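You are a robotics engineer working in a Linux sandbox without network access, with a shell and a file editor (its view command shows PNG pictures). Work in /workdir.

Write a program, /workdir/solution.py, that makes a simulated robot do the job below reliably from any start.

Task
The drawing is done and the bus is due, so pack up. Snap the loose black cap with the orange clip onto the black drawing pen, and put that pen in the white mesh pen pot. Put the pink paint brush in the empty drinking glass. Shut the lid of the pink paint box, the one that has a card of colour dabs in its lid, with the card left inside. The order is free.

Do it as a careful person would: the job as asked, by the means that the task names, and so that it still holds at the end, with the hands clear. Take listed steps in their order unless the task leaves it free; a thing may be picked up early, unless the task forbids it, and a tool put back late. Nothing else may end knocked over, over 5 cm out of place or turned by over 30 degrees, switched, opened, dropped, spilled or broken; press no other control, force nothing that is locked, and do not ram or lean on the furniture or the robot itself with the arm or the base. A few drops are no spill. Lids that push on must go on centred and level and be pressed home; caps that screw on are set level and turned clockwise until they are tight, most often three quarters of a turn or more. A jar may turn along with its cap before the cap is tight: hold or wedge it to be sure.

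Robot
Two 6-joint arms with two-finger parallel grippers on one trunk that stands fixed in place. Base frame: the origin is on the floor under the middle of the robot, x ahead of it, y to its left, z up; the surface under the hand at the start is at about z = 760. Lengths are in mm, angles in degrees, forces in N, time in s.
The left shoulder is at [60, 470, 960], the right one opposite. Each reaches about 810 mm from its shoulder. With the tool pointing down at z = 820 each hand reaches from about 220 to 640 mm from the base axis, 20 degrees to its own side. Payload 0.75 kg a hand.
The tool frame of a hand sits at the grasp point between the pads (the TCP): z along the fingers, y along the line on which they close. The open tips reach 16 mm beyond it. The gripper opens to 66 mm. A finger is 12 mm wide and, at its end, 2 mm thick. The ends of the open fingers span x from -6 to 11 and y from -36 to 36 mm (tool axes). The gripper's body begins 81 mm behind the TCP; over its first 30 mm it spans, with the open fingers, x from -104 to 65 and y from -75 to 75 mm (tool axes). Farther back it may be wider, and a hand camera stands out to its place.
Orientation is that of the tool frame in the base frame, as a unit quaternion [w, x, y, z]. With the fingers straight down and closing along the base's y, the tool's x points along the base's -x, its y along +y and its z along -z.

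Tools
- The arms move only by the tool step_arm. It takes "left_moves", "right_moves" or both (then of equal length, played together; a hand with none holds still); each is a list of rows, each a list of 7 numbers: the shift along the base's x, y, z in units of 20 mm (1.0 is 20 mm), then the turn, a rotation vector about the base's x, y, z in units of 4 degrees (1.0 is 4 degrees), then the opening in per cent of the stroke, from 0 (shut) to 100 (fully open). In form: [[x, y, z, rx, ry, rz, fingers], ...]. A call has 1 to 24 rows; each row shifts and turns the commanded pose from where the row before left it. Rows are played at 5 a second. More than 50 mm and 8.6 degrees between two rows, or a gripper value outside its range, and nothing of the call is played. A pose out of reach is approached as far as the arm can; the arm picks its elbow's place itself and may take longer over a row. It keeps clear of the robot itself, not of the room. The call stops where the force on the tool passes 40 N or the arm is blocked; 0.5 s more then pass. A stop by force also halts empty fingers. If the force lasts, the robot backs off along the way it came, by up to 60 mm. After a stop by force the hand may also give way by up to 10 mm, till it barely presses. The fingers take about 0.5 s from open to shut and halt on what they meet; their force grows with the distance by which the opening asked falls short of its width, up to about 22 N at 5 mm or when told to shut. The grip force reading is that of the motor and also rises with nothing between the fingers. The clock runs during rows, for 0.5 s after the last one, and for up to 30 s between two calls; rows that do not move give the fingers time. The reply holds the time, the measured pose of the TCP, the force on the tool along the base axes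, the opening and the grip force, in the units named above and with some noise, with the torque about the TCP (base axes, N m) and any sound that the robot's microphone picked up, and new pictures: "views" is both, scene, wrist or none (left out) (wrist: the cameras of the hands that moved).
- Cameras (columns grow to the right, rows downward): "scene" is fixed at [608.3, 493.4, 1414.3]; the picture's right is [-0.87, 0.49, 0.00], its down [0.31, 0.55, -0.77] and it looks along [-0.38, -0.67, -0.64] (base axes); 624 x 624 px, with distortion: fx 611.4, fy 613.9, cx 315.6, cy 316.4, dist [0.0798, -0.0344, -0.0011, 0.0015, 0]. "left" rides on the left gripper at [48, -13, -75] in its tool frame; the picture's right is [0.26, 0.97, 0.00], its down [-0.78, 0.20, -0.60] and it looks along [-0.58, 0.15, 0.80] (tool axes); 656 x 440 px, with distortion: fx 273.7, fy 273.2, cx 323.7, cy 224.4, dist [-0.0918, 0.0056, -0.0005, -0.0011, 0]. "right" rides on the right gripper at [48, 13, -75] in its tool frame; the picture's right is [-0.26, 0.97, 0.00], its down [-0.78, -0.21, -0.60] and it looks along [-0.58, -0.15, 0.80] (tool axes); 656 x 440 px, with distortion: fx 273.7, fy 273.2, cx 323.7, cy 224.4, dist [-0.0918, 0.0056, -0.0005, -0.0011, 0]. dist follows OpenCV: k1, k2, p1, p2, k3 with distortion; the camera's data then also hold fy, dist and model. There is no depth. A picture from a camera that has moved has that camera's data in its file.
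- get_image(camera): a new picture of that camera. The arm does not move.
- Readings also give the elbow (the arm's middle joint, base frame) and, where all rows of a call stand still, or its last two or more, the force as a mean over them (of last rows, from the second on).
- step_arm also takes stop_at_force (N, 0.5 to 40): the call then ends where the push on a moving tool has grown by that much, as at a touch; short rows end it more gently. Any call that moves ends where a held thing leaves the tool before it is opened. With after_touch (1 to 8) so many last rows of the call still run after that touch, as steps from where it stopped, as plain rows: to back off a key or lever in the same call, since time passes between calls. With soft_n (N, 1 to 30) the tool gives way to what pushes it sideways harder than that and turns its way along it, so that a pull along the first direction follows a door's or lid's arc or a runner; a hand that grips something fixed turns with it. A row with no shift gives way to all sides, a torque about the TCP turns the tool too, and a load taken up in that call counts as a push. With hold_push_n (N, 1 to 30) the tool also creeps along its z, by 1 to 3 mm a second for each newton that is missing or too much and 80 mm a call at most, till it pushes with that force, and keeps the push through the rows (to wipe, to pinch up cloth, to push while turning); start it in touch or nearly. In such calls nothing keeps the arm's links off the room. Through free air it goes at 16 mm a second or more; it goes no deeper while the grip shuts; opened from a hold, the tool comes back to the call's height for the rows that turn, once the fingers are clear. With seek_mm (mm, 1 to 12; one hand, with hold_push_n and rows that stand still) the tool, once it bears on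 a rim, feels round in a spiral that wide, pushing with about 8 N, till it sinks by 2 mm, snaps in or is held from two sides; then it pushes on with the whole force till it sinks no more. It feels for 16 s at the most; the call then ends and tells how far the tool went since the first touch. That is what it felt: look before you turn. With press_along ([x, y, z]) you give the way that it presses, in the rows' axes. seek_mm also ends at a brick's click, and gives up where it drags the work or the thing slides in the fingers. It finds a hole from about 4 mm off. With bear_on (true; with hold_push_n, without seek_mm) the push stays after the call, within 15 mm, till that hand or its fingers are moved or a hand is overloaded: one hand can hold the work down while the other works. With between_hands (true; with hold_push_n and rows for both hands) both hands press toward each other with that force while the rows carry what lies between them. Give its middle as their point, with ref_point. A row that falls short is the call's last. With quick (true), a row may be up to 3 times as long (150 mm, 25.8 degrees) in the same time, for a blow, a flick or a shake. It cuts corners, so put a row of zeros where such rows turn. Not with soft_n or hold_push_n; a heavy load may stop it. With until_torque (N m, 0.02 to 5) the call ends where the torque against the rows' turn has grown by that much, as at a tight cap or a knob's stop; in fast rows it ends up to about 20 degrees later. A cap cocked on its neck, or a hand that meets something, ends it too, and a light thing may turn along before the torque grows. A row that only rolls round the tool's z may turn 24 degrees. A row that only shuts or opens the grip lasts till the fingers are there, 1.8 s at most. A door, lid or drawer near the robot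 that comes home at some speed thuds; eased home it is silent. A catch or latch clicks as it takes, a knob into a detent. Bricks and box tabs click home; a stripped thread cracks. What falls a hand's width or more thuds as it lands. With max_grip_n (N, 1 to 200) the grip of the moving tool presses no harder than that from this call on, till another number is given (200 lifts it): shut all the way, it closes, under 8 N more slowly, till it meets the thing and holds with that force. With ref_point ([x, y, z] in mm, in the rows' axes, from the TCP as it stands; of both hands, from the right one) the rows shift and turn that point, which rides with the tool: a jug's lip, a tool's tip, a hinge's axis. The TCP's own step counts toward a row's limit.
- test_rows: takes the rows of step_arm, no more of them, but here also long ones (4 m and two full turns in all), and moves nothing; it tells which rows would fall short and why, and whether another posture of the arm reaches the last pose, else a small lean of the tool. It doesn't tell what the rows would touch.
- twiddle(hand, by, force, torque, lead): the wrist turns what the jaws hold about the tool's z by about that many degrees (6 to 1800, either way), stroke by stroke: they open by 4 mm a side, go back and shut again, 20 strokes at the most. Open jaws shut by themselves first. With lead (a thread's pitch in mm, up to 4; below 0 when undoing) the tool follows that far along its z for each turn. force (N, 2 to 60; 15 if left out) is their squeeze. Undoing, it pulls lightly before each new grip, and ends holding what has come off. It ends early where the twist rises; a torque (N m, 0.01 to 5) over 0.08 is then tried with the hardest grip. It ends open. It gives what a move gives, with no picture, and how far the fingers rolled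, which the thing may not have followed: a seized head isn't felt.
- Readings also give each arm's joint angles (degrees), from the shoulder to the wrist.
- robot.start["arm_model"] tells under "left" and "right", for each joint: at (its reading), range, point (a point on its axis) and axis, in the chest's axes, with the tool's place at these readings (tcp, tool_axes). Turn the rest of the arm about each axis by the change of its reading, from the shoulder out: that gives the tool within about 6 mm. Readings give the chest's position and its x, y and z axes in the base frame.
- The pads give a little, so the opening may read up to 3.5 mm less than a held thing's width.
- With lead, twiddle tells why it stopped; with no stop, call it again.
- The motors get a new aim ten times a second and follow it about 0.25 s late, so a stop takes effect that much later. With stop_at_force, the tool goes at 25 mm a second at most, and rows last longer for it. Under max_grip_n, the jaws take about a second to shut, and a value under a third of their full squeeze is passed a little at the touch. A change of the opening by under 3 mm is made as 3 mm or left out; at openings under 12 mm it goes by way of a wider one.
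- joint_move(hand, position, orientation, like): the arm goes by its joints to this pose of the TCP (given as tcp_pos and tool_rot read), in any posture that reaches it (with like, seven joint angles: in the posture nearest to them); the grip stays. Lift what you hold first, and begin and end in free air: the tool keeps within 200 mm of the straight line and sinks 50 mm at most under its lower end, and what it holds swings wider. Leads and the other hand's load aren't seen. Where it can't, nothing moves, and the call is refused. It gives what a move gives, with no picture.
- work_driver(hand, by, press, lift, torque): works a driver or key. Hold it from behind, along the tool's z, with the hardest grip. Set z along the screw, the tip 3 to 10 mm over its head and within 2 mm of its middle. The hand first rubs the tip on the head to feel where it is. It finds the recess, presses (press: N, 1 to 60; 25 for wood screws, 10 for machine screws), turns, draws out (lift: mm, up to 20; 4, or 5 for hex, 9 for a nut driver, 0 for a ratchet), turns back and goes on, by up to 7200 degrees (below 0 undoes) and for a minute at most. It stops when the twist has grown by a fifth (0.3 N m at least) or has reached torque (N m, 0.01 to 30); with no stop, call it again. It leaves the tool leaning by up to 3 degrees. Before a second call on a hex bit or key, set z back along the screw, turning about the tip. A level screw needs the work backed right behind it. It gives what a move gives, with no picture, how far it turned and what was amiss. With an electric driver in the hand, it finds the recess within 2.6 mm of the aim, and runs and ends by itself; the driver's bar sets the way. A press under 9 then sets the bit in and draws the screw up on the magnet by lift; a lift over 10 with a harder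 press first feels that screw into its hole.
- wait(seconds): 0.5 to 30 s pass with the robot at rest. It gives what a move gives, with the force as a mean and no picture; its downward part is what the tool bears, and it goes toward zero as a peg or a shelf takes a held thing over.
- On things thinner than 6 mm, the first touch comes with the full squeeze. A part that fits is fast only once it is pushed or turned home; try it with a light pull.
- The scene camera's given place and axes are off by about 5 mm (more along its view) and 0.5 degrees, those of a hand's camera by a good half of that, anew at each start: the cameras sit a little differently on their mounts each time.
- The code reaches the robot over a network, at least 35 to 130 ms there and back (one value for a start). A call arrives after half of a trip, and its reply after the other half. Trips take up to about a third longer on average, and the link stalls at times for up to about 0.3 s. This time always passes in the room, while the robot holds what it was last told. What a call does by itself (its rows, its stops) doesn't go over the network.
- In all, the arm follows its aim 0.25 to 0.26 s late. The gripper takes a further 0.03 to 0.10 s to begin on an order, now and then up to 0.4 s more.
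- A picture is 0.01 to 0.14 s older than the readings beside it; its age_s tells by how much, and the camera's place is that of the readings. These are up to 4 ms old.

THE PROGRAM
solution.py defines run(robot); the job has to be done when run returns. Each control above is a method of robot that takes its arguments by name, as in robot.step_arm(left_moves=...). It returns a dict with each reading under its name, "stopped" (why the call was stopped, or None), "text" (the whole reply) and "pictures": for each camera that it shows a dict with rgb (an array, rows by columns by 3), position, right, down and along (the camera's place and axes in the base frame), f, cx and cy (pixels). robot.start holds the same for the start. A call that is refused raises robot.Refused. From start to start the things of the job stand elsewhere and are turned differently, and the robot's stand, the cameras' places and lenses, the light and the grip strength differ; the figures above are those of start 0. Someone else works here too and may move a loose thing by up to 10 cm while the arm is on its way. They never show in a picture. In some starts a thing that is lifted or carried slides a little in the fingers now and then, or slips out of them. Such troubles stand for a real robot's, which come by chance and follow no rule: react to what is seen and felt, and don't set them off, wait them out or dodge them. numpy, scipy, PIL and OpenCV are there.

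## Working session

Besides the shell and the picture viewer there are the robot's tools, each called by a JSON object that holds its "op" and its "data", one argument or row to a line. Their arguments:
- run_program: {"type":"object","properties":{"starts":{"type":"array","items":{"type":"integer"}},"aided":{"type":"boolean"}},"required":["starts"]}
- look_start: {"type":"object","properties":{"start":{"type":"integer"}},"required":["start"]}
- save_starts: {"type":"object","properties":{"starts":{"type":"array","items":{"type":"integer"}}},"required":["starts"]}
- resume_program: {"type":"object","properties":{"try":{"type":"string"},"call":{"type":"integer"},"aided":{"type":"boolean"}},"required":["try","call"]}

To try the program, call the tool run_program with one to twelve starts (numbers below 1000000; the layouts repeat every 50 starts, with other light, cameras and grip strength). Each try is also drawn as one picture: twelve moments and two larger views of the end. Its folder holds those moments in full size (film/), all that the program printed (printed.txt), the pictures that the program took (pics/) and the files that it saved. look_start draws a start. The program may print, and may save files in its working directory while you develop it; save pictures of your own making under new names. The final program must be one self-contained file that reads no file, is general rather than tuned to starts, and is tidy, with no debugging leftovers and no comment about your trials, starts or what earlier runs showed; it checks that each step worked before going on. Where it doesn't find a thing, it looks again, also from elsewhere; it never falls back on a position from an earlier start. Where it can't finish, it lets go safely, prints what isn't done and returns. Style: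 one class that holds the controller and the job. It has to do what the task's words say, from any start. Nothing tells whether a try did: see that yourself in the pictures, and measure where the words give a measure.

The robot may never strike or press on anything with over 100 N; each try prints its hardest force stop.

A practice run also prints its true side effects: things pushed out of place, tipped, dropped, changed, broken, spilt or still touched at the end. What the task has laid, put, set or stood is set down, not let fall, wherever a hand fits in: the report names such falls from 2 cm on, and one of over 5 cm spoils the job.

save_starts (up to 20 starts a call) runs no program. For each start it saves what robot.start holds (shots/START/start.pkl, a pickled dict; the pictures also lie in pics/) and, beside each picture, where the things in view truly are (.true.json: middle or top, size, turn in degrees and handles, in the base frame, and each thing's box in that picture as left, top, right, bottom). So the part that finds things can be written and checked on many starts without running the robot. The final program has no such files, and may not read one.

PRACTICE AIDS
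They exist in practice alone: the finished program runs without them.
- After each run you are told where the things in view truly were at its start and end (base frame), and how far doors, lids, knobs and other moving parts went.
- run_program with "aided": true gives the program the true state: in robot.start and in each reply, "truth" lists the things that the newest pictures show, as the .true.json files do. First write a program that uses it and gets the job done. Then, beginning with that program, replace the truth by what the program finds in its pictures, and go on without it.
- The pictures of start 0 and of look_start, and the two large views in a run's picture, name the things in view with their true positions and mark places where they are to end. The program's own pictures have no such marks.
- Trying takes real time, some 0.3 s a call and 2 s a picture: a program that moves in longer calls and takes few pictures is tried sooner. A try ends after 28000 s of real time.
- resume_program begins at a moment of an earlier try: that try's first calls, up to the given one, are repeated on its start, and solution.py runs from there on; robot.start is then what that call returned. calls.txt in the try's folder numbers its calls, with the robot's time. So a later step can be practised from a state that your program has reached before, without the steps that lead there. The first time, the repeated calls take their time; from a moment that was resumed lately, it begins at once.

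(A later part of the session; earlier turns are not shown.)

```bash
cd /workdir; cat dev/faulty.py; cat dev/trial.py; cat dev/lg.sh; sed -n 1,420p dev/core.py
```

```text
from trial import *
import json
class Faulty(Trial):
    """faults: [load name, nth long move with it, part of the way, None (drop) or [slide, off, swivel]]"""
    faults=(); counts=None
    def follow(s,h,path):
        l=s.arm[h].load
        if l and len(path)>9 and sys._getframe(1).f_code.co_name=='travel':
            s.counts=s.counts or collections.Counter(); s.counts[l.name]+=1
            for name,n,part,how in s.faults:
                if name==l.name and n==s.counts[name]:
                    if how:
                        a=l.axes[:,2]; R=turn(Y,how[2]); s.say('FAULT slide',name,how)
                        s.arm[h].load=Record(name=name,axes=R@l.axes,end=PAD+R@(l.end-PAD+how[0]*a+how[1]*np.cross(Y,a))); continue
                    k=max(1,int(part*len(path)))
                    if not super().follow(h,path[:k]): return False
                    s.say('FAULT drop',name,h,np.round(s.middle(s.held(h))),'in',sys._getframe(2).f_code.co_name)
                    s.note(s.robot.step_arm(**{h+'_moves':[[0,0,0,0,0,0,40]]*3+[[0,0,0,0,0,0,0]]*4})); s.check_loads()
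                    return super().follow(h,path[k:] or path[-1:])
        return super().follow(h,path)
def run(robot):
    plans=json.load(open('/tmp/faults.json')); job=Faulty(Spy(robot)); job.faults=plans[0]; json.dump(plans[1:],open('/tmp/faults.json','w'))
    log('FAULTS',job.faults); job.work()
"""Logging subclass for aided trials: compares what the program finds with the truth."""
from exp import *
import core
KEY={'pen':'drawing pen','cap':'pen cap','brush':'round paint','capped pen':'drawing pen','pot':'pen pot','glass':'drinking'}
def pack(v):
    d=dict(vars(v)); d['rgb']=cv2.imencode('.png',v.rgb.astype(np.uint8))[1]; d['mask']=cv2.imencode('.png',v.maps[...,SEEN].astype(np.uint8))[1]; del d['maps']; return d
def unpack(d):
    v=Record(**d); v.rgb=cv2.imdecode(d['rgb'],1).astype(np.float32); v.maps=PackUp.features(v.rgb,cv2.imdecode(d['mask'],0).astype(np.float32)); return v
class Trial(getattr(core,'PackUp')):
    gauge=None; recent=None; count=0
    def tr(s,name):
        t=[t for n,t in s.robot.truth.items() if KEY.get(name,name) in n]; return t[0] if t else None
    def w(s,p): return s.gauge[0]+turn(Z,s.gauge[1])@(np.array(p,float)-s.gauge[2])
    def err(s,rod):
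        t=s.tr(rod.name)
        if not t or not s.gauge: return ''
        m=rod.end+rod.axes[:,2]*73 if rod.name=='capped pen' else s.middle(rod)
        tilt=angle_between(rod.axes[:,2],Z); tilt=min(tilt,180-tilt)
        return 'err %s tilt %.0f/%s'%(np.round(m-s.w(t['centre']),1),90-tilt if rod.name=='brush' else tilt,t['tilt'])
    def say(s,*a): log('%d t%.0f'%(s.robot.n,s.state['t']),*a)
    def keep(s,tag,**k):
        s.count+=1; t={n:(s.w(s.tr(n)['centre']) if s.gauge else None,s.tr(n)['yaw'],s.tr(n)['tilt']) for n in KEY if s.tr(n)}
        pickle.dump(dict(views=[pack(v) for v in s.recent or []],truth=t,box=s.box,lane=s.lane,vessels=s.vessels,**k),open('v%02d_%s.pkl'%(s.count,tag.replace(' ','')),'wb')); s.recent=[]
    def look(s,*a,**k):
        v=super().look(*a,**k); s.watch(); s.recent=(s.recent or [])+[v]; return v
    def calibrate(s):
        r=super().calibrate(); lid=s.tr('box lid')
        if lid: s.gauge=(s.box.place.copy(),s.box.yaw,np.array(lid['pivot'])-[60,80,22])
        s.say('box',s.box.place,round(s.box.yaw,1),s.box.lid); s.recent=[]; return r
    def take_stock(s):
        super().take_stock(); s.recent=[]; s.say('stock',*['%s %.2f'%(n,r.score) for n,r in {**s.vessels,**s.rods}.items()])
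    def find_rod(s,name):
        s.recent=[]
        try: r=super().find_rod(name)
        except Trouble: s.keep('lost_'+name); raise
        if s.recent: s.say('found',name,'%.2f'%r.score,s.err(r),len(s.recent),'views'); s.keep('find_'+name,rod=r)
        return r
    def find_vessel(s,name):
        s.recent=[]
        v=super().find_vessel(name); r=s.vessels[name]; t=s.tr(name); s.say('found',name,'%.2f'%r.score,t and s.gauge and np.round((r.place-s.w(t['centre']))[:2],1),len(s.recent),'views'); s.keep('find_'+name); return v
    def fit_rod(s,*a,**k):
        s.fitted=super().fit_rod(*a,**k); return s.fitted
    def rod_moved(s,rod,view):
        r=super().rod_moved(rod,view); s.say('  hover moved',r,'%.2f'%s.fitted.score,np.round(s.fitted.end-rod.end,1)); s.keep('hover_'+rod.name,rod=rod); return r
    def locate_vessel(s,*a):
        r=super().locate_vessel(*a); s.located=getattr(s,'located',[])[-1:]+[r]; return r
    def vessel_moved(s,name,views):
        r=super().vessel_moved(name,views)
        if views and (r or s.located[0].seen>.3): s.say('    check',name,bool(r),''.join(v.camera[0] for v in views),'here %.2f seen %.1f around %.2f seen %.1f'%(s.located[0].score,s.located[0].seen,s.located[1].score,s.located[1].seen))
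        return r
    def box_pose(s,g):
        r=super().box_pose(g)
        if s.gauge: s.say('    box seen',np.round(r[0]-s.box.place,1),'%.1f'%(r[1]-s.box.yaw),len(g.pans),'pans')
        return r
    def watch_over(s,plan,target,*a):
        v=super().watch_over(plan,target,*a); s.say('  watcher',[(x.camera,round(np.linalg.norm(x.place-target)),round(90-angle_between(x.place-target,Z))) for x in v]); return v
    def streak_in(s,*a):
        s.standing=super().streak_in(*a); return s.standing
    def stands_in(s,name,vn,views):
        r=super().stands_in(name,vn,views)
        if s.stood.get(name): s.say('  stands in',r,'%.2f'%getattr(s,'standing',-1)); s.recent=views; s.keep('in_'+vn,name=name)
        return r
    def set_down(s,h): s.say('  set down',h,s.arm[h].load.name); super().set_down(h)
    def push_cap_on(s,h,c):
        s.pushing=h
        try: super().push_cap_on(h,c)
        finally: s.pushing=None
    pushing=None
    def load_text(s,h):
        l=s.arm[h].load; a=l.axes[:,2]; al=(PAD-l.end)@a
        return 'along %.1f off %.1f slant %.1f'%(al,(l.end-PAD)@np.cross(Y,a)*-np.sign(a[0]),-np.degrees(np.arctan2(a[0],a[2])))
    def pick(s,rod,plan):
        s.say('  pick',rod.name,plan.hand,np.round(plan.values,1),'score %.0f'%plan.score,np.round(plan.postures[-1])); super().pick(rod,plan)
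        s.say('  picked',s.load_text(plan.hand),'width',s.state[plan.hand+'_grip_width'])
    places=None; inhand=None
    def command(s,aims):
        try: return super().command(aims)
        finally:
            s.watch()
            if s.pushing and all(a.load for a in s.arm.values()) and s.cap_mouth(s.pushing)[2]>0: s.depths=s.depths+[('%.0f' if len(aims.get(s.pushing,[]))==24 else '(%.0f)')%s.cap_mouth(s.pushing)[2]]
    depths=[]
    def work_cap_over(s,h,c):
        s.depths=[]; r=super().work_cap_over(h,c); s.say('    worked over',r,' '.join(s.depths),np.round(s.cap_mouth(h),1)); s.depths=[]; return r
    def press(s,forces):
        r=super().press(forces)
        if s.pushing and all(a.load for a in s.arm.values()): s.say('    press %.0f'%np.linalg.norm(forces.get(s.pushing,0)),np.round(s.cap_mouth(s.pushing),1),'nib z %.0f'%s.held(s.other(s.pushing)).end[2],'F',*[np.round(s.state[h+'_contact_force']) for h in HANDS])
        return r
    def watch(s):
        if not s.gauge: return
        if s.places is None: s.places={}; s.inhand={}
        now={t['name']:t for t in s.robot.last.get('truth') or []}
        for n,key in [*KEY.items(),('box','new paint box lid')]:
            t=[t for m,t in now.items() if key in m]
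            if not t or n=='capped pen': continue
            t=t[0]; c=s.w(t.get('pivot',t['centre'])); hs=[h for h in HANDS if s.arm[h].load and n in s.arm[h].load.name]
            if hs:
                s.places.pop(n,None); tcp,ax=s.pose(hs[0]); p=ax.T@(c-tcp); old=s.inhand.get((n,hs[0]))
                if old is None: s.inhand[n,hs[0]]=p
                elif np.linalg.norm(p-old)>3.5: s.say('    ~ SLID',n,hs[0],np.round(p-old,1),'down is',np.round(-ax[2],1)); s.inhand[n,hs[0]]=p
            else:
                for h in HANDS: s.inhand.pop((n,h),None)
                old=s.places.setdefault(n,c)
                if np.linalg.norm(c-old)>3: s.say('    ~ MOVED',n,np.round(c-old),'to',t['centre'],t.get('tilt')); s.places[n]=c
    def grip(s,h,o,**k):
        t0=s.pose(h)[0]; w=super().grip(h,o,**k); t1,a=s.pose(h); z=(t1+a@[2.3,0,16])[2]-TABLE
        if o==0 and z<22: s.say('    grip',h,w,'tip z %.1f'%z,'drift',np.round((t1-t0)@a,1))
        return w
    def fit_load(s,*a): s.seen=super().fit_load(*a); return s.seen
    def measure_load(s,h,views):
        s.recent=list(views); s.seen=Record(score=-9); text=s.load_text(h); load=s.arm[h].load; clear=super().measure_load(h,views); tcp,ax=s.pose(h); before=Record(name=load.name,end=tcp+ax@load.end,axes=ax@load.axes)
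        s.say('  inspect',before.name,'%.1f'%s.seen.score,len(s.recent),'| was',text,s.err(before),'| now',s.load_text(h),s.err(s.held(h)))
        s.keep('inspect_'+before.name,rod=s.held(h),before=before,pose=s.pose(h),load=load); return clear
    def plan_meeting(s,*a):
        t0=time.process_time(); p=super().plan_meeting(*a); s.say('  meeting',p and (round(p.score),np.round(p.values[:7]))); return p
    def plan_stow(s,h,l,n,like=None):
        p=super().plan_stow(h,l,n,like)
        if l is s.arm[h].load: s.say('  plan_stow',h,p and (round(p.score),np.round(p.values)))
        return p
    def let_go(s,h,**k):
        l=s.arm[h].load; show=l and not k
        if show: r=s.held(h); s.say('  let go',h,l.name,s.tr(l.name) and s.tr(l.name).get('foot_top_z'),s.err(r))
        super().let_go(h,**k)
    def attempt(s,step,*a):
        def logged(*a):
            try: step(*a)
            except (Trouble,s.robot.Refused) as e: s.say('TROUBLE',step.__name__,*a,':',repr(e)); raise
        ok=super().attempt(logged,*a); s.recent=[]
        if step.__name__!='park' or not ok: s.say('DONE' if ok else 'FAILED',step.__name__,*a); save_state(s,step.__name__+''.join(a).replace(' ','')+'.state')
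        return ok
#!/bin/bash
# lg.sh run: the notable lines of each start
for d in /workdir/runs/$1_start*; do echo "== $d"; grep -E 'TROUBLE|FAILED|MOVED|SLID|push |True|refused|stopped|stands in|inspect|picked|set down' $d/out.txt | grep -v 'since the first touch' | sed -e 's/ down is.*//' -e 's/| was along/| was/' -e 's/| now along/| now/' | cut -c1-${2:-190}; done
"""Packs up after drawing: caps the pen and puts it in the pen pot, stands the
paint brush in the glass and shuts the paint box.

Lengths are in mm and angles in degrees, in the robot's base frame.
"""
import collections
import contextlib
import itertools
from types import SimpleNamespace as Record

import cv2
import numpy as np
from scipy.optimize import least_squares
from scipy.spatial.transform import Rotation

HANDS = ("left", "right")
X, Y, Z = np.eye(3)
TABLE = 760.0
PLATFORM = np.array([190.0, 700.0, 850.0])  # half sizes of the robot's own stand, with a margin
MOVED_BY = 100.0  # how far someone may move a thing
VESSEL_ROOM = 105.0  # kept clear above the table until the pot and the glass are found
CLUTTER_HEIGHT = 250.0  # kept clear above the table on either side of the work

# Each joint's give (degrees per N m of weight) and friction (degrees, and per N m).
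JOINT_GIVE = np.array([0, 0.183, 0.105, 0.49, 0.17, 0])
JOINT_FRICTION = np.array([0.15, 0.53, 0.42, 0.17, 0.22, 0.18])
JOINT_LOAD_FRICTION = np.array([0, 0.086, 0, 0, 0, 0])

# The gripper: full opening, how far the tips reach past the TCP, and spheres
# (x, y, z, radius in tool axes) round one finger (y from its pad) and the body.
STROKE = 66.0
TIP = 16.0
FINGER = np.array([[2, 0, 10, 6], [2, 2, 0, 10], [1, 5, -16, 14], [0, 9, -34, 19],
                   [0, 14, -56, 25]], float)
BODY = np.array([[x, y, -95, 16] for x in (-12, 12) for y in (-62, -31, 0, 31, 62)]
                + [[48, -13, -77, 15], [48, 13, -77, 15], [-75, 0, -118, 37],
                   [-5, 0, -130, 42], [0, 0, -190, 44]], float)
PICK_OPENING = 24.0
RETREAT = 40.0
PAD = np.array([2.3, 0.0, 7.0])  # where a thing is best held
# A finger's outline as cameras see it: z, least and greatest x, and thickness.
FINGER_OUTLINE = ((TIP + 1.5, -5.5, 10.5, 6), (-25, -19, 20, 25), (-45, -26, 26, 42), (-70, -26, 26, 44))

# The paint box, in its own frame: origin on the table under the middle of the
# body, x towards the hinge.
BOX_HALF = np.array([60.0, 80.0])
BOX_HEIGHT = 22.0
LID_LENGTH = 121.0
LID_THICK = 12.0
PANS = np.array([[-24.7 + 20.6 * row, -61.8 + 18.55 * column, 19.0]
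                 for row in range(4) for column in range(7)])
PAN_COLOURS = np.array([list(bytes.fromhex(colour)) for colour in """
    2a201d 312c2c 36241d 69692d 3d2a20 5d7c1f 974721
    2a3226 333790 4db678 2b8788 2d2737 2d6aac 2a616f
    42234a de321f ae351e 76201a 9d223c f43c2b e4282e
    f09b42 ee7046 d8941e f1832d eccf37 f2b32d ebc488""".split()], float)
DABS = np.array([[-33.5 - 20.3 * row, -61.0 + 17.1 * column, 4.5]  # in the lid's frame
                 for row in range(4) for column in range(7)])

# The pot and the glass: outer size, the rim's circle and half width, and the floor's height and radius.
VESSELS = {"pot": Record(radius=41.0, height=98.0, rim=39.0, rim_height=95.0, band=2.5, floor=3.0,
                         foot=36.0),
           "glass": Record(radius=38.0, height=105.0, rim=35.0, rim_height=102.5, band=1.5, floor=10.0,
                           foot=25.0)}

# The slim things, each measured from one end: the pen from its nib, the cap from
# its mouth, the capped pen from the cap's top and the brush from the handle's tip.
# Each has radii along it, blunt ends, a mark (colour, from, to, off the axis), how
# telling that mark is, and the score from which a sighting of it counts.
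TONE, GLINT, ORANGE, PINK, BLACK, SEEN = range(6)
RODS = {
    "pen": Record(length=127.0, radius=5.0, ends=[1], mark=(GLINT, 2.5, 7.5, 0), telling=5, sure=0.21,
                  profile=([9, 15, 26, 28, 45, 126], [1.7, 3.8, 3.9, 4.6, 4.9, 4.9])),
    "cap": Record(length=37.0, radius=5.7, ends=[0, 1], mark=(ORANGE, 14, 32, 6.8), telling=5, sure=0.235,
                  profile=([2, 34], [5.5, 5.5])),
    "capped pen": Record(length=136.5, radius=5.5, ends=[0, 1], mark=(ORANGE, 5, 23, 6.8), telling=5, sure=0.24,
                         profile=([3, 37, 38, 135], [5.5, 5.5, 4.7, 4.9])),
    "brush": Record(length=190.0, radius=3.8, ends=[0], mark=(PINK, 3, 141, 0), telling=60, sure=0.45,
                    profile=([2, 120, 144, 180], [1.9, 4.0, 3.1, 2.4]))}
CAP_DEPTH = 27.5  # how far the nib goes into the cap

# The ways to hold each: how far along it, and the angle between it and the
# fingers, which is positive where its first end is on the camera's side.
GRASPS = {"pen": [((52, 58), (66, 88))],
          "cap": [((23, 24), (135, 165)), ((23, 24), (80, 135))],
          "capped pen": [((112, 120), (112, 150)), ((112, 120), (-112, -150)),
                         ((16, 24), (30, 68)), ((16, 24), (-30, -68))],
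          "brush": [((118, 138), (85, 130)), ((118, 138), (-85, -130))]}
# The same for a hand that takes a thing only to pass it on.
PASSING_GRASPS = {"pen": [((98, 108), (80, 125)), ((98, 108), (-80, -125))],
< truncated lines 246-247 >
...             "brush": [((55, 70), (55, 100)), ((55, 70), (-55, -100))]}
# The same where a thing is hemmed in, to bring it into the open.
ANY_GRASPS = {name: [(alongs, (40, 160)), (alongs, (-40, -160))] for name, alongs in
              (("pen", (30, 118)), ("cap", (12, 30)), ("capped pen", (45, 128)), ("brush", (55, 160)))}


class Trouble(Exception):
    """A step did not work out."""


class Slip(Trouble):
    """A hand has lost what it held."""


def unit(vector):
    return vector / np.linalg.norm(vector)


def turn(axis, angle):
    """The rotation by an angle about a unit axis."""
    x, y, z = axis
    cross = np.array([[0, -z, y], [z, 0, -x], [-y, x, 0]])
    angle = np.radians(angle)
    return np.eye(3) + np.sin(angle) * cross + (1 - np.cos(angle)) * cross @ cross


def rotation(vector):
    return Rotation.from_rotvec(vector, degrees=True).as_matrix()


def rotation_vector(matrix):
    return Rotation.from_matrix(matrix).as_rotvec(degrees=True)


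def heading(angle):
    """The level unit vector that points so many degrees left of ahead."""
    return turn(Z, angle)[:, 0]


def bearing(vector):
    return np.degrees(np.arctan2(vector[1], vector[0]))


def angle_between(a, b):
    return np.degrees(np.arccos(np.clip(unit(a) @ unit(b), -1, 1)))


def frame(z, x):
    """Axes with this z and an x as near as can be to the one given."""
    z = unit(z)
    x = unit(x - z * (x @ z))
    return np.column_stack([x, np.cross(z, x), z])


def blur(image, sigma):
    return cv2.GaussianBlur(np.asarray(image, np.float32), (0, 0), sigma)


class PackUp:
    """The controller and the job."""

    def __init__(self, robot):
        self.robot = robot
        self.state = robot.start
        self.random = np.random.default_rng(0)
        self.arm = {hand: self.describe_arm(hand) for hand in HANDS}
        self.note(robot.start)
        for hand, arm in self.arm.items():
            arm.aim = arm.read + 0.75 * self.lead(hand, arm.read, 0)
        self.box = None
        self.lane = None
        self.vessels = {}
        self.rods = {}  # the slim things that are on the table, as last seen
        self.homes = {}  # where each was taken from
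        self.stood = {}  # the vessel over which each has left a hand
        self.alarms = collections.Counter()  # how often each thing has seemed to have moved
        self.heard = ""

    # ------------------------------------------------------------ kinematics

    def describe_arm(self, hand):
        """An arm's dimensions and the state that its controller keeps."""
        model = self.state["arm_model"][hand]
        point = np.array(model["point"])
        upper = point[3] - point[1]
        picture = self.state["pictures"][hand]
        tcp, axes = self.read_pose(hand)
        return Record(
            side=np.sign(model["axis"][0][2]),
            shoulder=point[1] + self.state["chest position"],
            upper=np.linalg.norm(upper),
            crank=angle_between(upper, Z) - model["at"][1],
            fore=np.linalg.norm(point[5] - point[3]),
            tool=np.linalg.norm(model["tcp"] - point[5]),
            limits=np.delete(np.array(model["range"]), 2, axis=0),
            lens=axes.T @ (picture["position"] - tcp),
            lens_axes=axes.T @ frame(picture["along"], picture["right"]),
            offset=np.zeros(6),     # true minus read joint angles
            stand=np.eye(3),        # how the arm's base is tilted
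            mount=np.zeros(6),      # the camera's shift and turn on its mount
            read=None,              # the joint angles as read
            aim=None,               # the commanded joint angles
            adrift=False,           # whether the robot has changed the command by itself
            way=np.zeros(6),        # the way each joint was last driven
            opening=STROKE,
            load=None,              # the slim thing that it holds, in tool axes
            passing=False)          # whether it holds that only to pass it on

    def chain(self, hand, q, stand=None):
        """Each joint's place and axis, then the TCP's place and axes."""
        arm = self.arm[hand]
        base = (arm.stand if stand is None else stand) @ turn(Z, arm.side * q[0])
        elbow = arm.shoulder + arm.upper * base @ turn(Y, q[1] + arm.crank)[:, 2]
        fore = base @ turn(Y, q[1] + q[2]) @ turn(Z, arm.side * q[3])
        wrist = elbow + arm.fore * fore[:, 2]
        tool = fore @ turn(Y, q[4]) @ turn(Z, arm.side * q[5])
        places = np.array([arm.shoulder, arm.shoulder, elbow, wrist, wrist, wrist])
        axes = np.array([arm.side * base[:, 2], base[:, 1], base[:, 1], arm.side * fore[:, 2],
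                         fore[:, 1], arm.side * tool[:, 2]])
        return places, axes, wrist + arm.tool * tool[:, 2], tool

    def forward(self, hand, q):
        return self.chain(hand, q)[2:]

    def nominal(self, hand, q):
        """The pose that the robot itself reckons for these joint readings."""
        return self.chain(hand, q, np.eye(3))[2:]

    def jacobian(self, hand, q):
        places, axes, tcp, _ = self.chain(hand, q)
        return np.vstack([np.radians(np.cross(axes, tcp - places)).T, axes.T])

    def inverse(self, hand, tcp, axes):
        """Joint angles for a pose, whether or not they are within the limits."""
        arm = self.arm[hand]
        wrist = (tcp - arm.tool * axes[:, 2] - arm.shoulder) @ arm.stand
        span = np.linalg.norm(wrist)
        inner = [np.degrees(np.arccos(np.clip((a * a + span * span - b * b) / (2 * a * span), -1, 1)))
                 for a, b in ((arm.upper, arm.fore), (arm.fore, arm.upper))]
        slope = angle_between(wrist, Z)
        shoulder = slope - inner[0] - arm.crank
        rest = (arm.stand @ turn(Z, bearing(wrist)) @ turn(Y, slope + inner[1])).T @ axes
        return np.array([arm.side * bearing(wrist), shoulder, slope + inner[1] - shoulder,
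                         arm.side * bearing(rest[:, 2]), angle_between(rest[:, 2], Z),
                         arm.side * bearing([-rest[2, 0], rest[2, 1]])])

    def joint_margin(self, hand, q):
        """Degrees left to the nearest limit, stretched elbow or straight wrist."""
        arm = self.arm[hand]
        low, high = arm.limits.T + [[4], [-4]]
        low[2] = arm.crank + 19
        low[4] = 14
        return min((q - low).min(), (high - q).min())

    def read_pose(self, hand):
        w, x, y, z = self.state[hand + "_tool_rot"]
        return np.array(self.state[hand + "_tcp_pos"]), Rotation.from_quat([x, y, z, w]).as_matrix()

    def motor_joints(self, hand):
        """The joint readings, refined by the finer reading of the tool's pose."""
        q = np.delete(self.state[hand + "_joint angles"], 2)
        tcp, axes = self.nominal(hand, q)
        read_tcp, read_axes = self.read_pose(hand)
        weight = np.array([0.6, 0.6, 0.6, 1, 1, 1])
        miss = np.r_[read_tcp - tcp, rotation_vector(read_axes @ axes.T)]
        system = np.vstack([weight[:, None] * self.jacobian(hand, q), np.eye(6)])
        return q + np.linalg.lstsq(system, np.r_[weight * miss, np.zeros(6)], rcond=None)[0]

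    def note(self, reply):
        """Takes in the readings of a reply."""
        self.state = reply
        for hand, arm in self.arm.items():
            arm.read = self.motor_joints(hand)

    def joints(self, hand):
        return self.arm[hand].read + self.arm[hand].offset

    def pose(self, hand):
        return self.forward(hand, self.joints(hand))

    def held(self, hand):
        """A hand's load as it lies in the base frame."""
        load = self.arm[hand].load
        tcp, axes = self.pose(hand)
        return Record(name=load.name, end=tcp + axes @ load.end, axes=axes @ load.axes)

    @staticmethod
    def as_load(rod, tcp, axes):
        """A slim thing in the axes of a tool that has shut on it, and so centred it."""
        local = axes.T @ rod.axes
        return Record(name=rod.name, end=axes.T @ (rod.end - tcp) * [1, 0, 1],
                      axes=frame(local[:, 2] * [1, 0, 1], local[:, 0]))

    @staticmethod
    def carrying(load, end, axis, closing):
        """The tool pose that has a load's end at a place and its axis and the fingers' closing along these."""
        axes = frame(axis, closing) @ frame(load.axes[:, 2], Y).T
        return end - axes @ load.end, axes

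    @staticmethod
    def middle(rod):
        return rod.end + rod.axes[:, 2] * RODS[rod.name].length / 2

    # ------------------------------------------------------------- clearance

    def hand_spheres(self, opening):
        """Spheres round the gripper, in tool axes; the fingers' come first."""
        finger = FINGER + [0, opening / 2, 0, 0]
        return np.vstack([finger, finger * [1, -1, 1, 1], BODY])

    @staticmethod
    def rod_spheres(rod):
        kind = RODS[rod.name]
        along = np.linspace(kind.radius, kind.length - kind.radius, 16)[:, None]
        return np.c_[rod.end + along * rod.axes[:, 2], np.full(16, kind.radius)]

    @staticmethod
    def rod_distance(rod, points):
        """How far points are from the axis of a slim thing."""
        along = np.clip((points - rod.end) @ rod.axes[:, 2], 0, RODS[rod.name].length)
        return np.linalg.norm(points - rod.end - along[..., None] * rod.axes[:, 2], axis=-1)

    def spheres(self, hand, q, opening=None, loaded=True):
        """Spheres round the gripper, the forearm and the load, which may have swivelled a little."""
        arm = self.arm[hand]
        places, _, tcp, axes = self.chain(hand, q)
        forearm = places[2] + np.linspace(0, 0.8, 5)[:, None] * (places[3] - places[2])
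        local = [self.hand_spheres(arm.opening if opening is None else opening),
                 np.c_[(forearm - tcp) @ axes, np.full(5, 40)]]
        if loaded and arm.load:
            local.append(self.rod_spheres(arm.load))
            local[-1][:, 3] += 0.05 * np.linalg.norm(local[-1][:, :3], axis=1)
        local = np.vstack(local)
        return np.c_[tcp + local[:, :3] @ axes.T, local[:, 3]]

    def room_gaps(self, spheres, ignore=()):
        """How far spheres keep from each thing that stands on the table or beside it."""
        points = spheres[:, :3]
        gaps = [points[:, 2] - TABLE - VESSEL_ROOM] if len(self.vessels) < len(VESSELS) else []

        def block(local, half):
            outside = np.abs(local) - half
            return np.linalg.norm(np.maximum(outside, 0), axis=1) + np.minimum(outside.max(1), 0)

        for name, vessel in self.vessels.items():
            if name not in ignore:
                local = np.c_[np.linalg.norm(points[:, :2] - vessel.place[:2], axis=1), points[:, 2] - TABLE]
                length = max((RODS[rod].length for rod in self.stood if self.stood[rod] == name), default=0)
                size = np.array([VESSELS[name].radius, VESSELS[name].height])
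                gaps.append(block(local, size + max(length - 110, 0) * np.array([0.5, 1])))
        for name, rod in self.rods.items():
            if name not in ignore:
                gaps.append(self.rod_distance(rod, points) - RODS[name].radius)
        gaps.append(block(points, PLATFORM))
        if self.lane:
            for wall, side in ((self.lane.left, 1), (self.lane.right, -1)):
                middle = [self.lane.front + 1000, wall + 1000 * side, TABLE]
                gaps.append(block(points - middle, [1000, 1000, CLUTTER_HEIGHT]))
        if self.box and "box" not in ignore:
            local = (points - self.box.place) @ turn(Z, self.box.yaw)
            gaps.append(block(local, [*BOX_HALF, BOX_HEIGHT]))
            hinge, axes = self.lid_frame(self.box, self.box.lid)
            half = np.array([LID_LENGTH / 2, BOX_HALF[1], LID_THICK / 2])
            gaps.append(block((points - hinge) @ axes - half * [-1, 0, 1], half))
        return (gaps - spheres[:, 3]).min(1)

    def berth(self, spheres):
        """How far spheres keep from wherever someone might move the vessels."""
        gaps = [np.maximum(np.linalg.norm(spheres[:, :2] - vessel.place[:2], axis=1) - VESSELS[name].radius - MOVED_BY,
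                           spheres[:, 2] - TABLE - VESSELS[name].height) - spheres[:, 3]
                for name, vessel in self.vessels.items()]
        return np.min(gaps, initial=MOVED_BY)

    def gaps(self, hand, q, opening=None, ignore=()):
        """The distances from an arm to each thing, to the table and to the other arm.

        Things, the "table", the other "arm" and the "load" may be ignored; even
        so the gripper's body stays above whatever low clutter lies on the table.
        """
        own = self.spheres(hand, q, opening, "load" not in ignore)
        height = own[:, 2] - own[:, 3] - TABLE
        gaps = [*self.room_gaps(own, ignore), height[2 * len(FINGER):][:len(BODY)].min() - 22]
        if "table" not in ignore:
            gaps.append(height.min() - 10)
        if "arm" not in ignore:
            gaps.append(self.sphere_gap(own, self.spheres(self.other(hand), self.joints(self.other(hand)))))
        return np.array(gaps)

    @staticmethod
    def sphere_gap(a, b):
        apart = np.linalg.norm(a[:, None, :3] - b[None, :, :3], axis=2)
        return (apart - a[:, None, 3] - b[None, :, 3]).min()

    @staticmethod
    def other(hand):
        return HANDS[1 - HANDS.index(hand)]

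    @staticmethod
    def lid_frame(box, angle):
        """The hinge's middle and the lid's axes: it runs along -x, z is its outside."""
        axes = turn(Z, box.yaw)
        return box.place + axes @ [BOX_HALF[0], 0, BOX_HEIGHT], axes @ turn(Y, angle)

    # ---------------------------------------------------------------- motion

    def slack(self, hand, q):
        """How far each joint sags under its command, and how far friction lets it trail."""
        places, axes, _, tool = self.chain(hand, q)
        weights = np.array([0.0181 * (places[2] - places[0]), 0.0131 * (places[3] - places[2]), tool[:, 2]])
        borne = np.array([weights[first:].sum(0) for first in (0, 0, 1, 2, 2, 2)])
        torque = (axes * np.cross(borne, Z)).sum(1)
        return -JOINT_GIVE * torque, JOINT_FRICTION + JOINT_LOAD_FRICTION * abs(torque)

    def lead(self, hand, q, way):
        """How far the command must be ahead of joints that slide this way (1, -1 or 0 for at rest)."""
        sag, trail = self.slack(hand, q)
        return way * trail - sag

    def neutral(self, hand):
        """The command under which an arm's joints neither pull nor push."""
        return self.arm[hand].read + self.lead(hand, self.arm[hand].read, 0)

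    def rows(self, hand, aims):
        """The rows that take an arm's commanded joint angles through this list."""
        arm = self.arm[hand]
        poses = [self.nominal(hand, q) for q in [arm.aim, *aims]]
        return np.array([[*((tcp - tcp0) / 20), *(rotation_vector(axes @ axes0.T) / 4), 100 * arm.opening / STROKE]
                         for (tcp0, axes0), (tcp, axes) in zip(poses, poses[1:])]).tolist()
```

```bash
cd /workdir; echo '[[["brush",2,0.5,[10,0,12]]],[["brush",1,0.5,[-12,2,-15]]],[],[["capped pen",1,0.5,[8,0,10]]]]' > /tmp/faults.json; sed -n 420,800p dev/core.py
```

```text
    def command(self, aims):
        """Takes the command of one arm or of both through a list of joint angles; tells whether it got through."""
        for first in range(0, max(map(len, aims.values())), 24):
            part = {hand: path[first:first + 24] for hand, path in aims.items()}
            self.note(self.robot.step_arm(**{hand + "_moves": self.rows(hand, part[hand]) for hand in part}))
            self.heard += " ".join(line for line in self.state["text"].splitlines() if "heard" in line)
            halted = self.state["stopped"] or "out of reach" in self.state["text"]
            for hand, arm in self.arm.items():
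                if halted:
                    arm.aim, arm.way, arm.adrift = self.neutral(hand), np.zeros(6), True
                elif hand in part:
                    arm.aim = part[hand][-1]
            self.check_loads()
            if halted:
                return False
        return True

    def check_loads(self):
        for hand, arm in self.arm.items():
            if arm.load and self.state[hand + "_grip_width"] < 2:
                raise Slip("the %s slipped out of the %s hand" % (self.write_off(hand), hand))

    def write_off(self, hand):
        """Takes a hand's load to be on the table below it from now on; gives its name."""
        rod, self.arm[hand].load = self.held(hand), None
        kind = RODS[rod.name]
        below = self.middle(rod) * [1, 1, 0] + TABLE * Z
        if rod.name == "cap" and rod.axes[2, 2] > 0.7:
            end, axes = below, frame(Z, rod.axes[:, 0])
        else:
            axes = frame(heading(bearing(rod.axes[:, 2])), Z)
            end = below + kind.radius * Z - axes[:, 2] * kind.length / 2
        self.rods[rod.name] = Record(name=rod.name, end=end, axes=axes, score=0, sure=False)
        for name, vessel in self.vessels.items():
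            if np.linalg.norm(below - vessel.place) < VESSELS[name].radius:
                self.stood[rod.name] = name
        return rod.name

    def follow(self, hand, path):
        """Drives an arm along a list of true joint angles, making up for sag and friction.

        A joint that only goes on a little keeps the lead that it has.
        """
        arm = self.arm[hand]
        if arm.adrift:
            self.relax(hand)
        last = first = self.joints(hand)
        kept = arm.aim - (last - arm.offset) - self.lead(hand, last, arm.way)
        aims = [arm.aim]
        for q in path:
            way = np.where(abs(q - last) > 0.02, np.sign(q - last), arm.way)
            kept *= (way == arm.way) & (abs(q - first) < 0.6)
            arm.way, last = way, q
            goal = q - arm.offset + self.lead(hand, q, way) + kept
            aims += list(np.linspace(aims[-1], goal, self.row_count(hand, aims[-1], goal, 45, 8) + 1)[1:])
        return self.command({hand: aims[1:]})

    def row_count(self, hand, start, end, shift, twist):
        """How many rows of at most this shift and twist lie between two postures."""
        (tcp0, axes0), (tcp, axes) = self.forward(hand, start), self.forward(hand, end)
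        return int(np.ceil(max(np.linalg.norm(tcp - tcp0) / shift,
                               np.linalg.norm(rotation_vector(axes @ axes0.T)) / twist, 1e-6)))

    def sweep(self, hand, start, end):
        """An eased path in joint space. A stretched elbow goes slowly, since its
        friction would else read as a blow on the tool."""
        marks = np.linspace(start, end, 9)
        pace = []
        for a, b in zip(marks, marks[1:]):
            elbow_step = np.interp(min(a[2], b[2]), [30, 70], [1.2, 7])
            pace.append(max(self.row_count(hand, a, b, 3, 0.65) / 10, abs(b[2] - a[2]) / elbow_step))
        count = int(sum(pace)) + 3
        speed = np.minimum(np.minimum(np.arange(count), np.arange(count)[::-1]) + 1, 3)
        parts = np.interp(np.cumsum(speed) / speed.sum(), np.cumsum([0, *pace]) / sum(pace), np.linspace(0, 1, 9))
        return list(start + parts[:, None] * (end - start))

    def line(self, hand, start, end, step=10.0):
        """Joint angles along the straight line between two poses; None if out of reach."""
        shift, twist = end[0] - start[0], rotation_vector(end[1] @ start[1].T)
        count = int(max(np.linalg.norm(shift) / step, np.linalg.norm(twist) / 4)) + 1
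        path = np.array([self.inverse(hand, start[0] + part * shift, rotation(part * twist) @ start[1])
                         for part in np.linspace(0, 1, count + 1)])
        if abs(np.diff(path, axis=0)).max() > 25 or min(self.joint_margin(hand, q) for q in path[1:]) < -3:
            return None
        return list(path[1:])

    def settle(self, hand, goal, tolerance=1.0, point=TIP * Z):
        """Nudges an arm until a point of its tool is where these joint angles would put it.

        The big joints move in jerks, so they are left alone once they are
        near, and the wrist takes up the rest across the fingers.
        """
        tcp, axes = self.forward(hand, goal)
        weight = np.zeros((6, 6))
        weight[:3, :3] = np.diag([1, 1, 0.4]) @ axes.T
        weight[:3, 3:] = weight[:3, :3] @ np.radians(np.cross(np.eye(3), axes @ point)).T
        weight[3:, 3:] = 0.3 * np.eye(3)
        tries = np.zeros(6)
        for _ in range(5):
            q = self.joints(hand)
            now, now_axes = self.forward(hand, q)
            miss = weight @ np.r_[tcp - now, rotation_vector(axes @ now_axes.T)]
            if np.linalg.norm(miss) < tolerance:
                return
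            jacobian = weight @ self.jacobian(hand, q)
            best = None
            for big in ([], [0], [1], [2], [0, 1], [0, 2], [1, 2], [0, 1, 2]):
                used = big + [3, 4, 5]
                step = np.zeros(6)
                step[used] = np.linalg.lstsq(jacobian[:, used], miss, rcond=None)[0]
                back = step * self.arm[hand].way < 0
                cost = np.linalg.norm(miss - jacobian @ step) + (0.15 + 0.25 * back)[big].sum()
                if best is None or cost < best[0]:
                    best = cost, step
            step = 0.85 * best[1] * (abs(best[1]) > 0.05)
            if not self.follow(hand, [q + step * (1 + 0.6 * tries)]):
                return
            stuck = abs(self.joints(hand) - q) < 0.3 * abs(step)
            tries = stuck * np.minimum(tries + 1, 2)

    def glide(self, hand, tcp, axes=None, step=10.0, tolerance=None):
        """Moves the tool in a straight line."""
        start = self.pose(hand)
        path = self.line(hand, start, (tcp, start[1] if axes is None else axes), step)
        if path is None:
            raise Trouble("a straight move is out of reach")
        done = self.follow(hand, path)
        if done and tolerance:
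            self.settle(hand, path[-1], tolerance)
        return done

    def route(self, hand, goal, roundabout=False):
        """The roomiest of some ways to these joint angles; None if none is clear. A load stays above the table."""
        start = self.joints(hand)
        loaded = bool(self.arm[hand].load)

        def room(q):
            to_edge = [self.forward(hand, q)[0][0] - self.lane.front + 55] if loaded else []
            return np.r_[self.gaps(hand, q), to_edge], self.berth(self.spheres(hand, q))

        def shortfall(q):
            """What the start or the goal is close to may be passed closely near there."""
            away = abs(ends - q).max(1)
            gaps, berth = room(q)
            wanted = np.minimum((end_gaps + 0.4 * away[:, None]).min(0) - 3, 35)
            if (gaps < np.minimum(wanted, 10)).any():
                return np.inf
            return max(*(wanted - gaps), 0) + 0.15 * max(min(*(end_berths + 2 * away - 3), 10) - berth, 0)

        def raised(q, lift):
            tcp, axes = self.forward(hand, q)
            back = unit((self.arm[hand].shoulder - tcp) * [1, 1, 0])
            return self.inverse(hand, tcp + lift * (Z + 0.4 * back), axes)

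        def detour(scatter):
            middle = raised((start + goal) / 2, self.random.uniform(0, 200)) + self.random.normal(0, scatter, 6)
            up, down = self.random.uniform(20, 120, 2)
            return [middle] if self.random.random() < 0.4 else [raised(start, up), middle, raised(goal, down)]

        ends = np.array([start, goal])
        end_gaps, end_berths = map(np.array, zip(room(start), room(goal)))
        lifts = (0, 50), (50, 0), (30, 80), (80, 30), (90, 90), (160, 160), (240, 240)
        routes = [] if roundabout else [[]] + [[raised(start, up), raised(goal, down)] for up, down in lifts]
        best, least = None, np.inf
        for index, marks in enumerate(itertools.chain(routes, map(detour, np.linspace(12, 40, 800)))):
            if best and index > 100:
                break
            if all(self.joint_margin(hand, q) > 0 for q in marks):
                marks = [start, *marks, goal]
                path = [q for a, b in zip(marks, marks[1:]) for q in self.sweep(hand, a, b)]
                worst = 0
                for q in self.random.permutation(path + [(a + b) / 2 for a, b in zip(path, path[1:]) if loaded]):
                    worst = max(worst, shortfall(q))
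                    if worst + len(path) / 5 >= least:
                        break
                else:
                    best, least = path, worst + len(path) / 5
                    if worst < 2:
                        break
        return best

    def travel(self, hand, goal, tolerance=None):
        """Takes an arm to these joint angles. A stop on the way may be mere friction, so it tries again."""
        for attempt in range(3):
            path = self.route(hand, goal, attempt == 2)
            if not path:
                raise Trouble("no clear way for the %s arm" % hand)
            if self.follow(hand, path):
                return self.settle(hand, goal, tolerance) if tolerance else None
        raise Trouble("the %s arm was stopped on its way" % hand)

    def press(self, forces):
        """Has one hand or both lean on what they touch with about the force given, without pushing it sideways."""
        goals = {}
        for hand, force in forces.items():
            arm, q = self.arm[hand], self.joints(hand)
            torque = np.degrees(force @ self.jacobian(hand, q)[:3]) / 1000
            arm.way = np.clip(torque, -1, 1)
            goals[hand] = arm.read + self.lead(hand, q, arm.way) + 0.65 * JOINT_GIVE * torque
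        count = max(self.row_count(hand, self.arm[hand].aim, goal, 4, 3) for hand, goal in goals.items())
        return self.command({hand: np.linspace(self.arm[hand].aim, goals[hand], count + 1)[1:] for hand in goals})

    def relax(self, *hands):
        """Takes the strain off arms. A command that is adrift is given anew as a whole pose."""
        for hand in hands:
            arm, goal = self.arm[hand], self.neutral(hand)
            if arm.adrift:
                tcp, axes = self.nominal(hand, goal)
                with contextlib.suppress(self.robot.Refused):
                    self.note(self.robot.joint_move(
                        hand=hand, position=tcp.tolist(), like=list(self.state[hand + "_joint angles"]),
                        orientation=np.roll(Rotation.from_matrix(axes).as_quat(), 1).tolist()))
                    arm.aim, arm.adrift = goal, bool(self.state["stopped"])
        self.press({hand: np.zeros(3) for hand in hands})

    def grip(self, hand, opening):
        """Sets the fingers; gives the width that they come to."""
        arm = self.arm[hand]
        arm.opening = opening
        self.command({hand: [arm.aim]})
        return self.state[hand + "_grip_width"]

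    def park(self, hand):
        arm = self.arm[hand]
        place = arm.shoulder + [190, 150 * arm.side, 150]
        q = self.inverse(hand, place, frame(-Z, -heading(35 * arm.side)))
        if abs(q - self.joints(hand)).max() > 5:
            self.travel(hand, q)

    def make_way(self, hand, point):
        """Takes a hand away from where the other is to work; a load stays low over the table."""
        if not self.arm[hand].load:
            return self.park(hand)
        tcp, axes = self.pose(hand)

        def rate(x, y, z, yaw):
            place = np.array([x, y, z])
            plan = self.ease(hand, [(place, turn(Z, yaw) @ axes)], needed=20)
            if plan:
                apart = np.linalg.norm(self.spheres(hand, plan.postures[0])[:, :2] - point[:2], axis=1).min()
                plan.score += min(apart, 190) / 2 - z / 10 - abs(plan.postures[0] - self.joints(hand)).max() / 6
            return plan

        sideways = sorted(point[1] - self.arm[hand].side * np.array([80, 330]))
        plan = self.best_of(rate, [self.lane.front, sideways[0], TABLE + 50, -60],
                            [self.lane.front + 130, sideways[1], TABLE + 280, 60], 500)
        if plan:
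            self.travel(hand, plan.postures[0])

    # -------------------------------------------------------------- planning

    def best_of(self, rate, low, high, count=1200):
        """A random search for the values to which rate() gives the plan of the highest score."""
        low, high = np.array([low, high], float)
        best = None
        for index in range(3 * count):
            values = self.random.uniform(low, high)
            if best and index > 0.6 * count:
                values = np.clip(best.values + 0.2 * (values - (low + high) / 2), low, high)
            plan = rate(*values)
            if plan and (not best or plan.score > best.score):
                best, plan.values = plan, values
            if best and index > count and (index - count) % (count // 3) == 0:
                break
        return best

    def ease(self, hand, poses, opening=None, ignore=(), needed=3):
        """A plan for a run of tool poses, scored by how far it keeps from limits and things; None if too near."""
        postures = [self.inverse(hand, *pose) for pose in poses]
        margin = min(self.joint_margin(hand, q) for q in postures)
        if margin < 4 or abs(np.diff(postures, axis=0)).max(initial=0) > 50:
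            return None
        gap = min(self.gaps(hand, q, opening, ignore).min() for q in postures)
        if gap < needed:
            return None
        berth = min(self.berth(self.spheres(hand, q, opening)) for q in postures)
        return Record(hand=hand, poses=poses, postures=postures,
                      score=min(margin, 22) + min(gap, 18) + min(berth, 0) / 15)

    # --------------------------------------------------------------- cameras

    def look(self, hand, shown=None):
        """A new picture of a hand's camera, with the camera's place and the picture's features."""
        self.note(self.robot.wait(seconds=0.5))
        self.check_loads()
        picture = self.robot.get_image(camera=hand)["pictures"][hand]
        view = Record(camera=hand, q=self.arm[hand].read, rgb=picture["rgb"].astype(np.float32),
                      focal=np.array([picture["f"], picture["fy"]]),
                      middle=np.array([picture["cx"], picture["cy"]]),
                      dist=np.array(picture["dist"], float))
        view.place, view.axes = self.hand_camera(hand, view.q)
        view.maps = self.features(view.rgb, self.free_sight(view, shown))
        return view

    def hand_camera(self, hand, reading):
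        """Place and axes of a hand's camera at these joint readings."""
        arm = self.arm[hand]
        tcp, axes = self.forward(hand, reading + arm.offset)
        return (tcp + axes @ (arm.lens + arm.lens_axes @ arm.mount[:3]),
                axes @ arm.lens_axes @ rotation(arm.mount[3:]))

    def vantages(self, hand, target, distances, count, accept, busy):
        """Postures, as unlike each other as can be, from which a hand's camera has a free sight of a point.

        They keep out of the way of the postures that the other arm is busy in.
        """
        arm, other = self.arm[hand], self.other(hand)
        outward = bearing(target - arm.shoulder)
        busy = busy or [self.joints(other)]
        blocking = self.spheres(other, busy[0], loaded=False)
        swept = np.vstack([self.spheres(other, q) for q in busy])
        aimed_at = [name for name, vessel in self.vessels.items() if np.linalg.norm((target - vessel.place)[:2]) < 50]
        postures, roomy = [], []
        for _ in range(6000):
            yaw, pitch, roll, spin = self.random.uniform([-45, -15, -40, -110], [45, 75, 40, 110])
            axes = turn(Z, outward + yaw) @ turn(X, roll) @ turn(Y, 180 - pitch) @ turn(Z, spin)
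            aside = [-0.22, self.random.uniform(-0.6, 0.6), 1] if arm.load else [-0.35, -0.13 * arm.side, 1]
            sight = axes @ unit(np.array(aside))
            if not accept(sight):
                continue
            distance = self.random.uniform(*distances)
            q = self.inverse(hand, target - sight * distance - axes @ arm.lens, axes)
            if abs(q[3]) > 130 or self.joint_margin(hand, q) < 10:
                continue
            line = np.c_[target - np.linspace(25, distance - 30, 16)[:, None] * sight, np.zeros(16)]
            opening = None if arm.load else STROKE
            own = self.spheres(hand, q, opening)
            if (self.gaps(hand, q, opening).min() > 25 and self.sphere_gap(own, swept) > 25
                    and self.sphere_gap(line, own[2 * len(FINGER) + len(BODY):]) > 8
                    and self.sphere_gap(line, blocking) > 3
                    and (not self.rods or self.room_gaps(line, [*RODS, *aimed_at]).min() > 1)
                    and (not arm.load or own[0, 0] > self.lane.front - 30)):
                postures.append(q)
                roomy += [q] * bool(self.berth(own) > 5)
                if len(roomy) == 14 * count:
                    break
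        postures = roomy if len(roomy) > 2 * count else postures
        if not postures:
            return []
        scaled = np.array(postures) * [2, 1.5, 1, 1, 1.5, 0.6]
        chosen = [np.abs(postures - self.joints(hand)).max(1).argmin()]
        while len(chosen) < min(count, len(postures)):
            chosen.append(np.linalg.norm(scaled[:, None] - scaled[chosen], axis=2).min(1).argmax())
        return sorted((postures[i] for i in chosen), key=lambda q: abs(q[5] - postures[chosen[0]][5]))

    def look_at(self, hand, target, distances, count, accept, shown=None, busy=None):
        """Pictures of a point from several sides, along lines of sight that are accepted."""
        views = []
        for q in self.vantages(hand, target, distances, count, accept, busy):
            try:
                self.travel(hand, q)
            except Slip:
                raise
            except Trouble:
                continue
            if not self.arm[hand].load and self.arm[hand].opening < STROKE:
                self.grip(hand, STROKE)
            views.append(self.look(hand, shown))
        return views

    def watch_over(self, plan, target, nearest, accept):
        """Posts the idle hand where it can watch a plan being carried out; gives its first picture in a list."""
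        for near in range(nearest, 400, 80):
            views = self.look_at(self.other(plan.hand), target, (near, near + 80), 1, accept, plan.hand, plan.postures)
            if views:
                return views
        self.park(self.other(plan.hand))
        return []

    @staticmethod
    def project(view, points, camera=None):
        """Pixels of points; those behind or far beside the camera go off the picture."""
        place, axes = camera or (view.place, view.axes)
        local = (points - place) @ axes
        depth = local[..., 2]
        x, y = (local[..., i] / np.maximum(depth, 1e-3) for i in (0, 1))
        square = x * x + y * y
        k1, k2, p1, p2, k3 = view.dist
        radial = 1 + square * (k1 + square * (k2 + square * k3))
        bent = np.stack([x * radial + 2 * p1 * x * y + p2 * (square + 2 * x * x),
```

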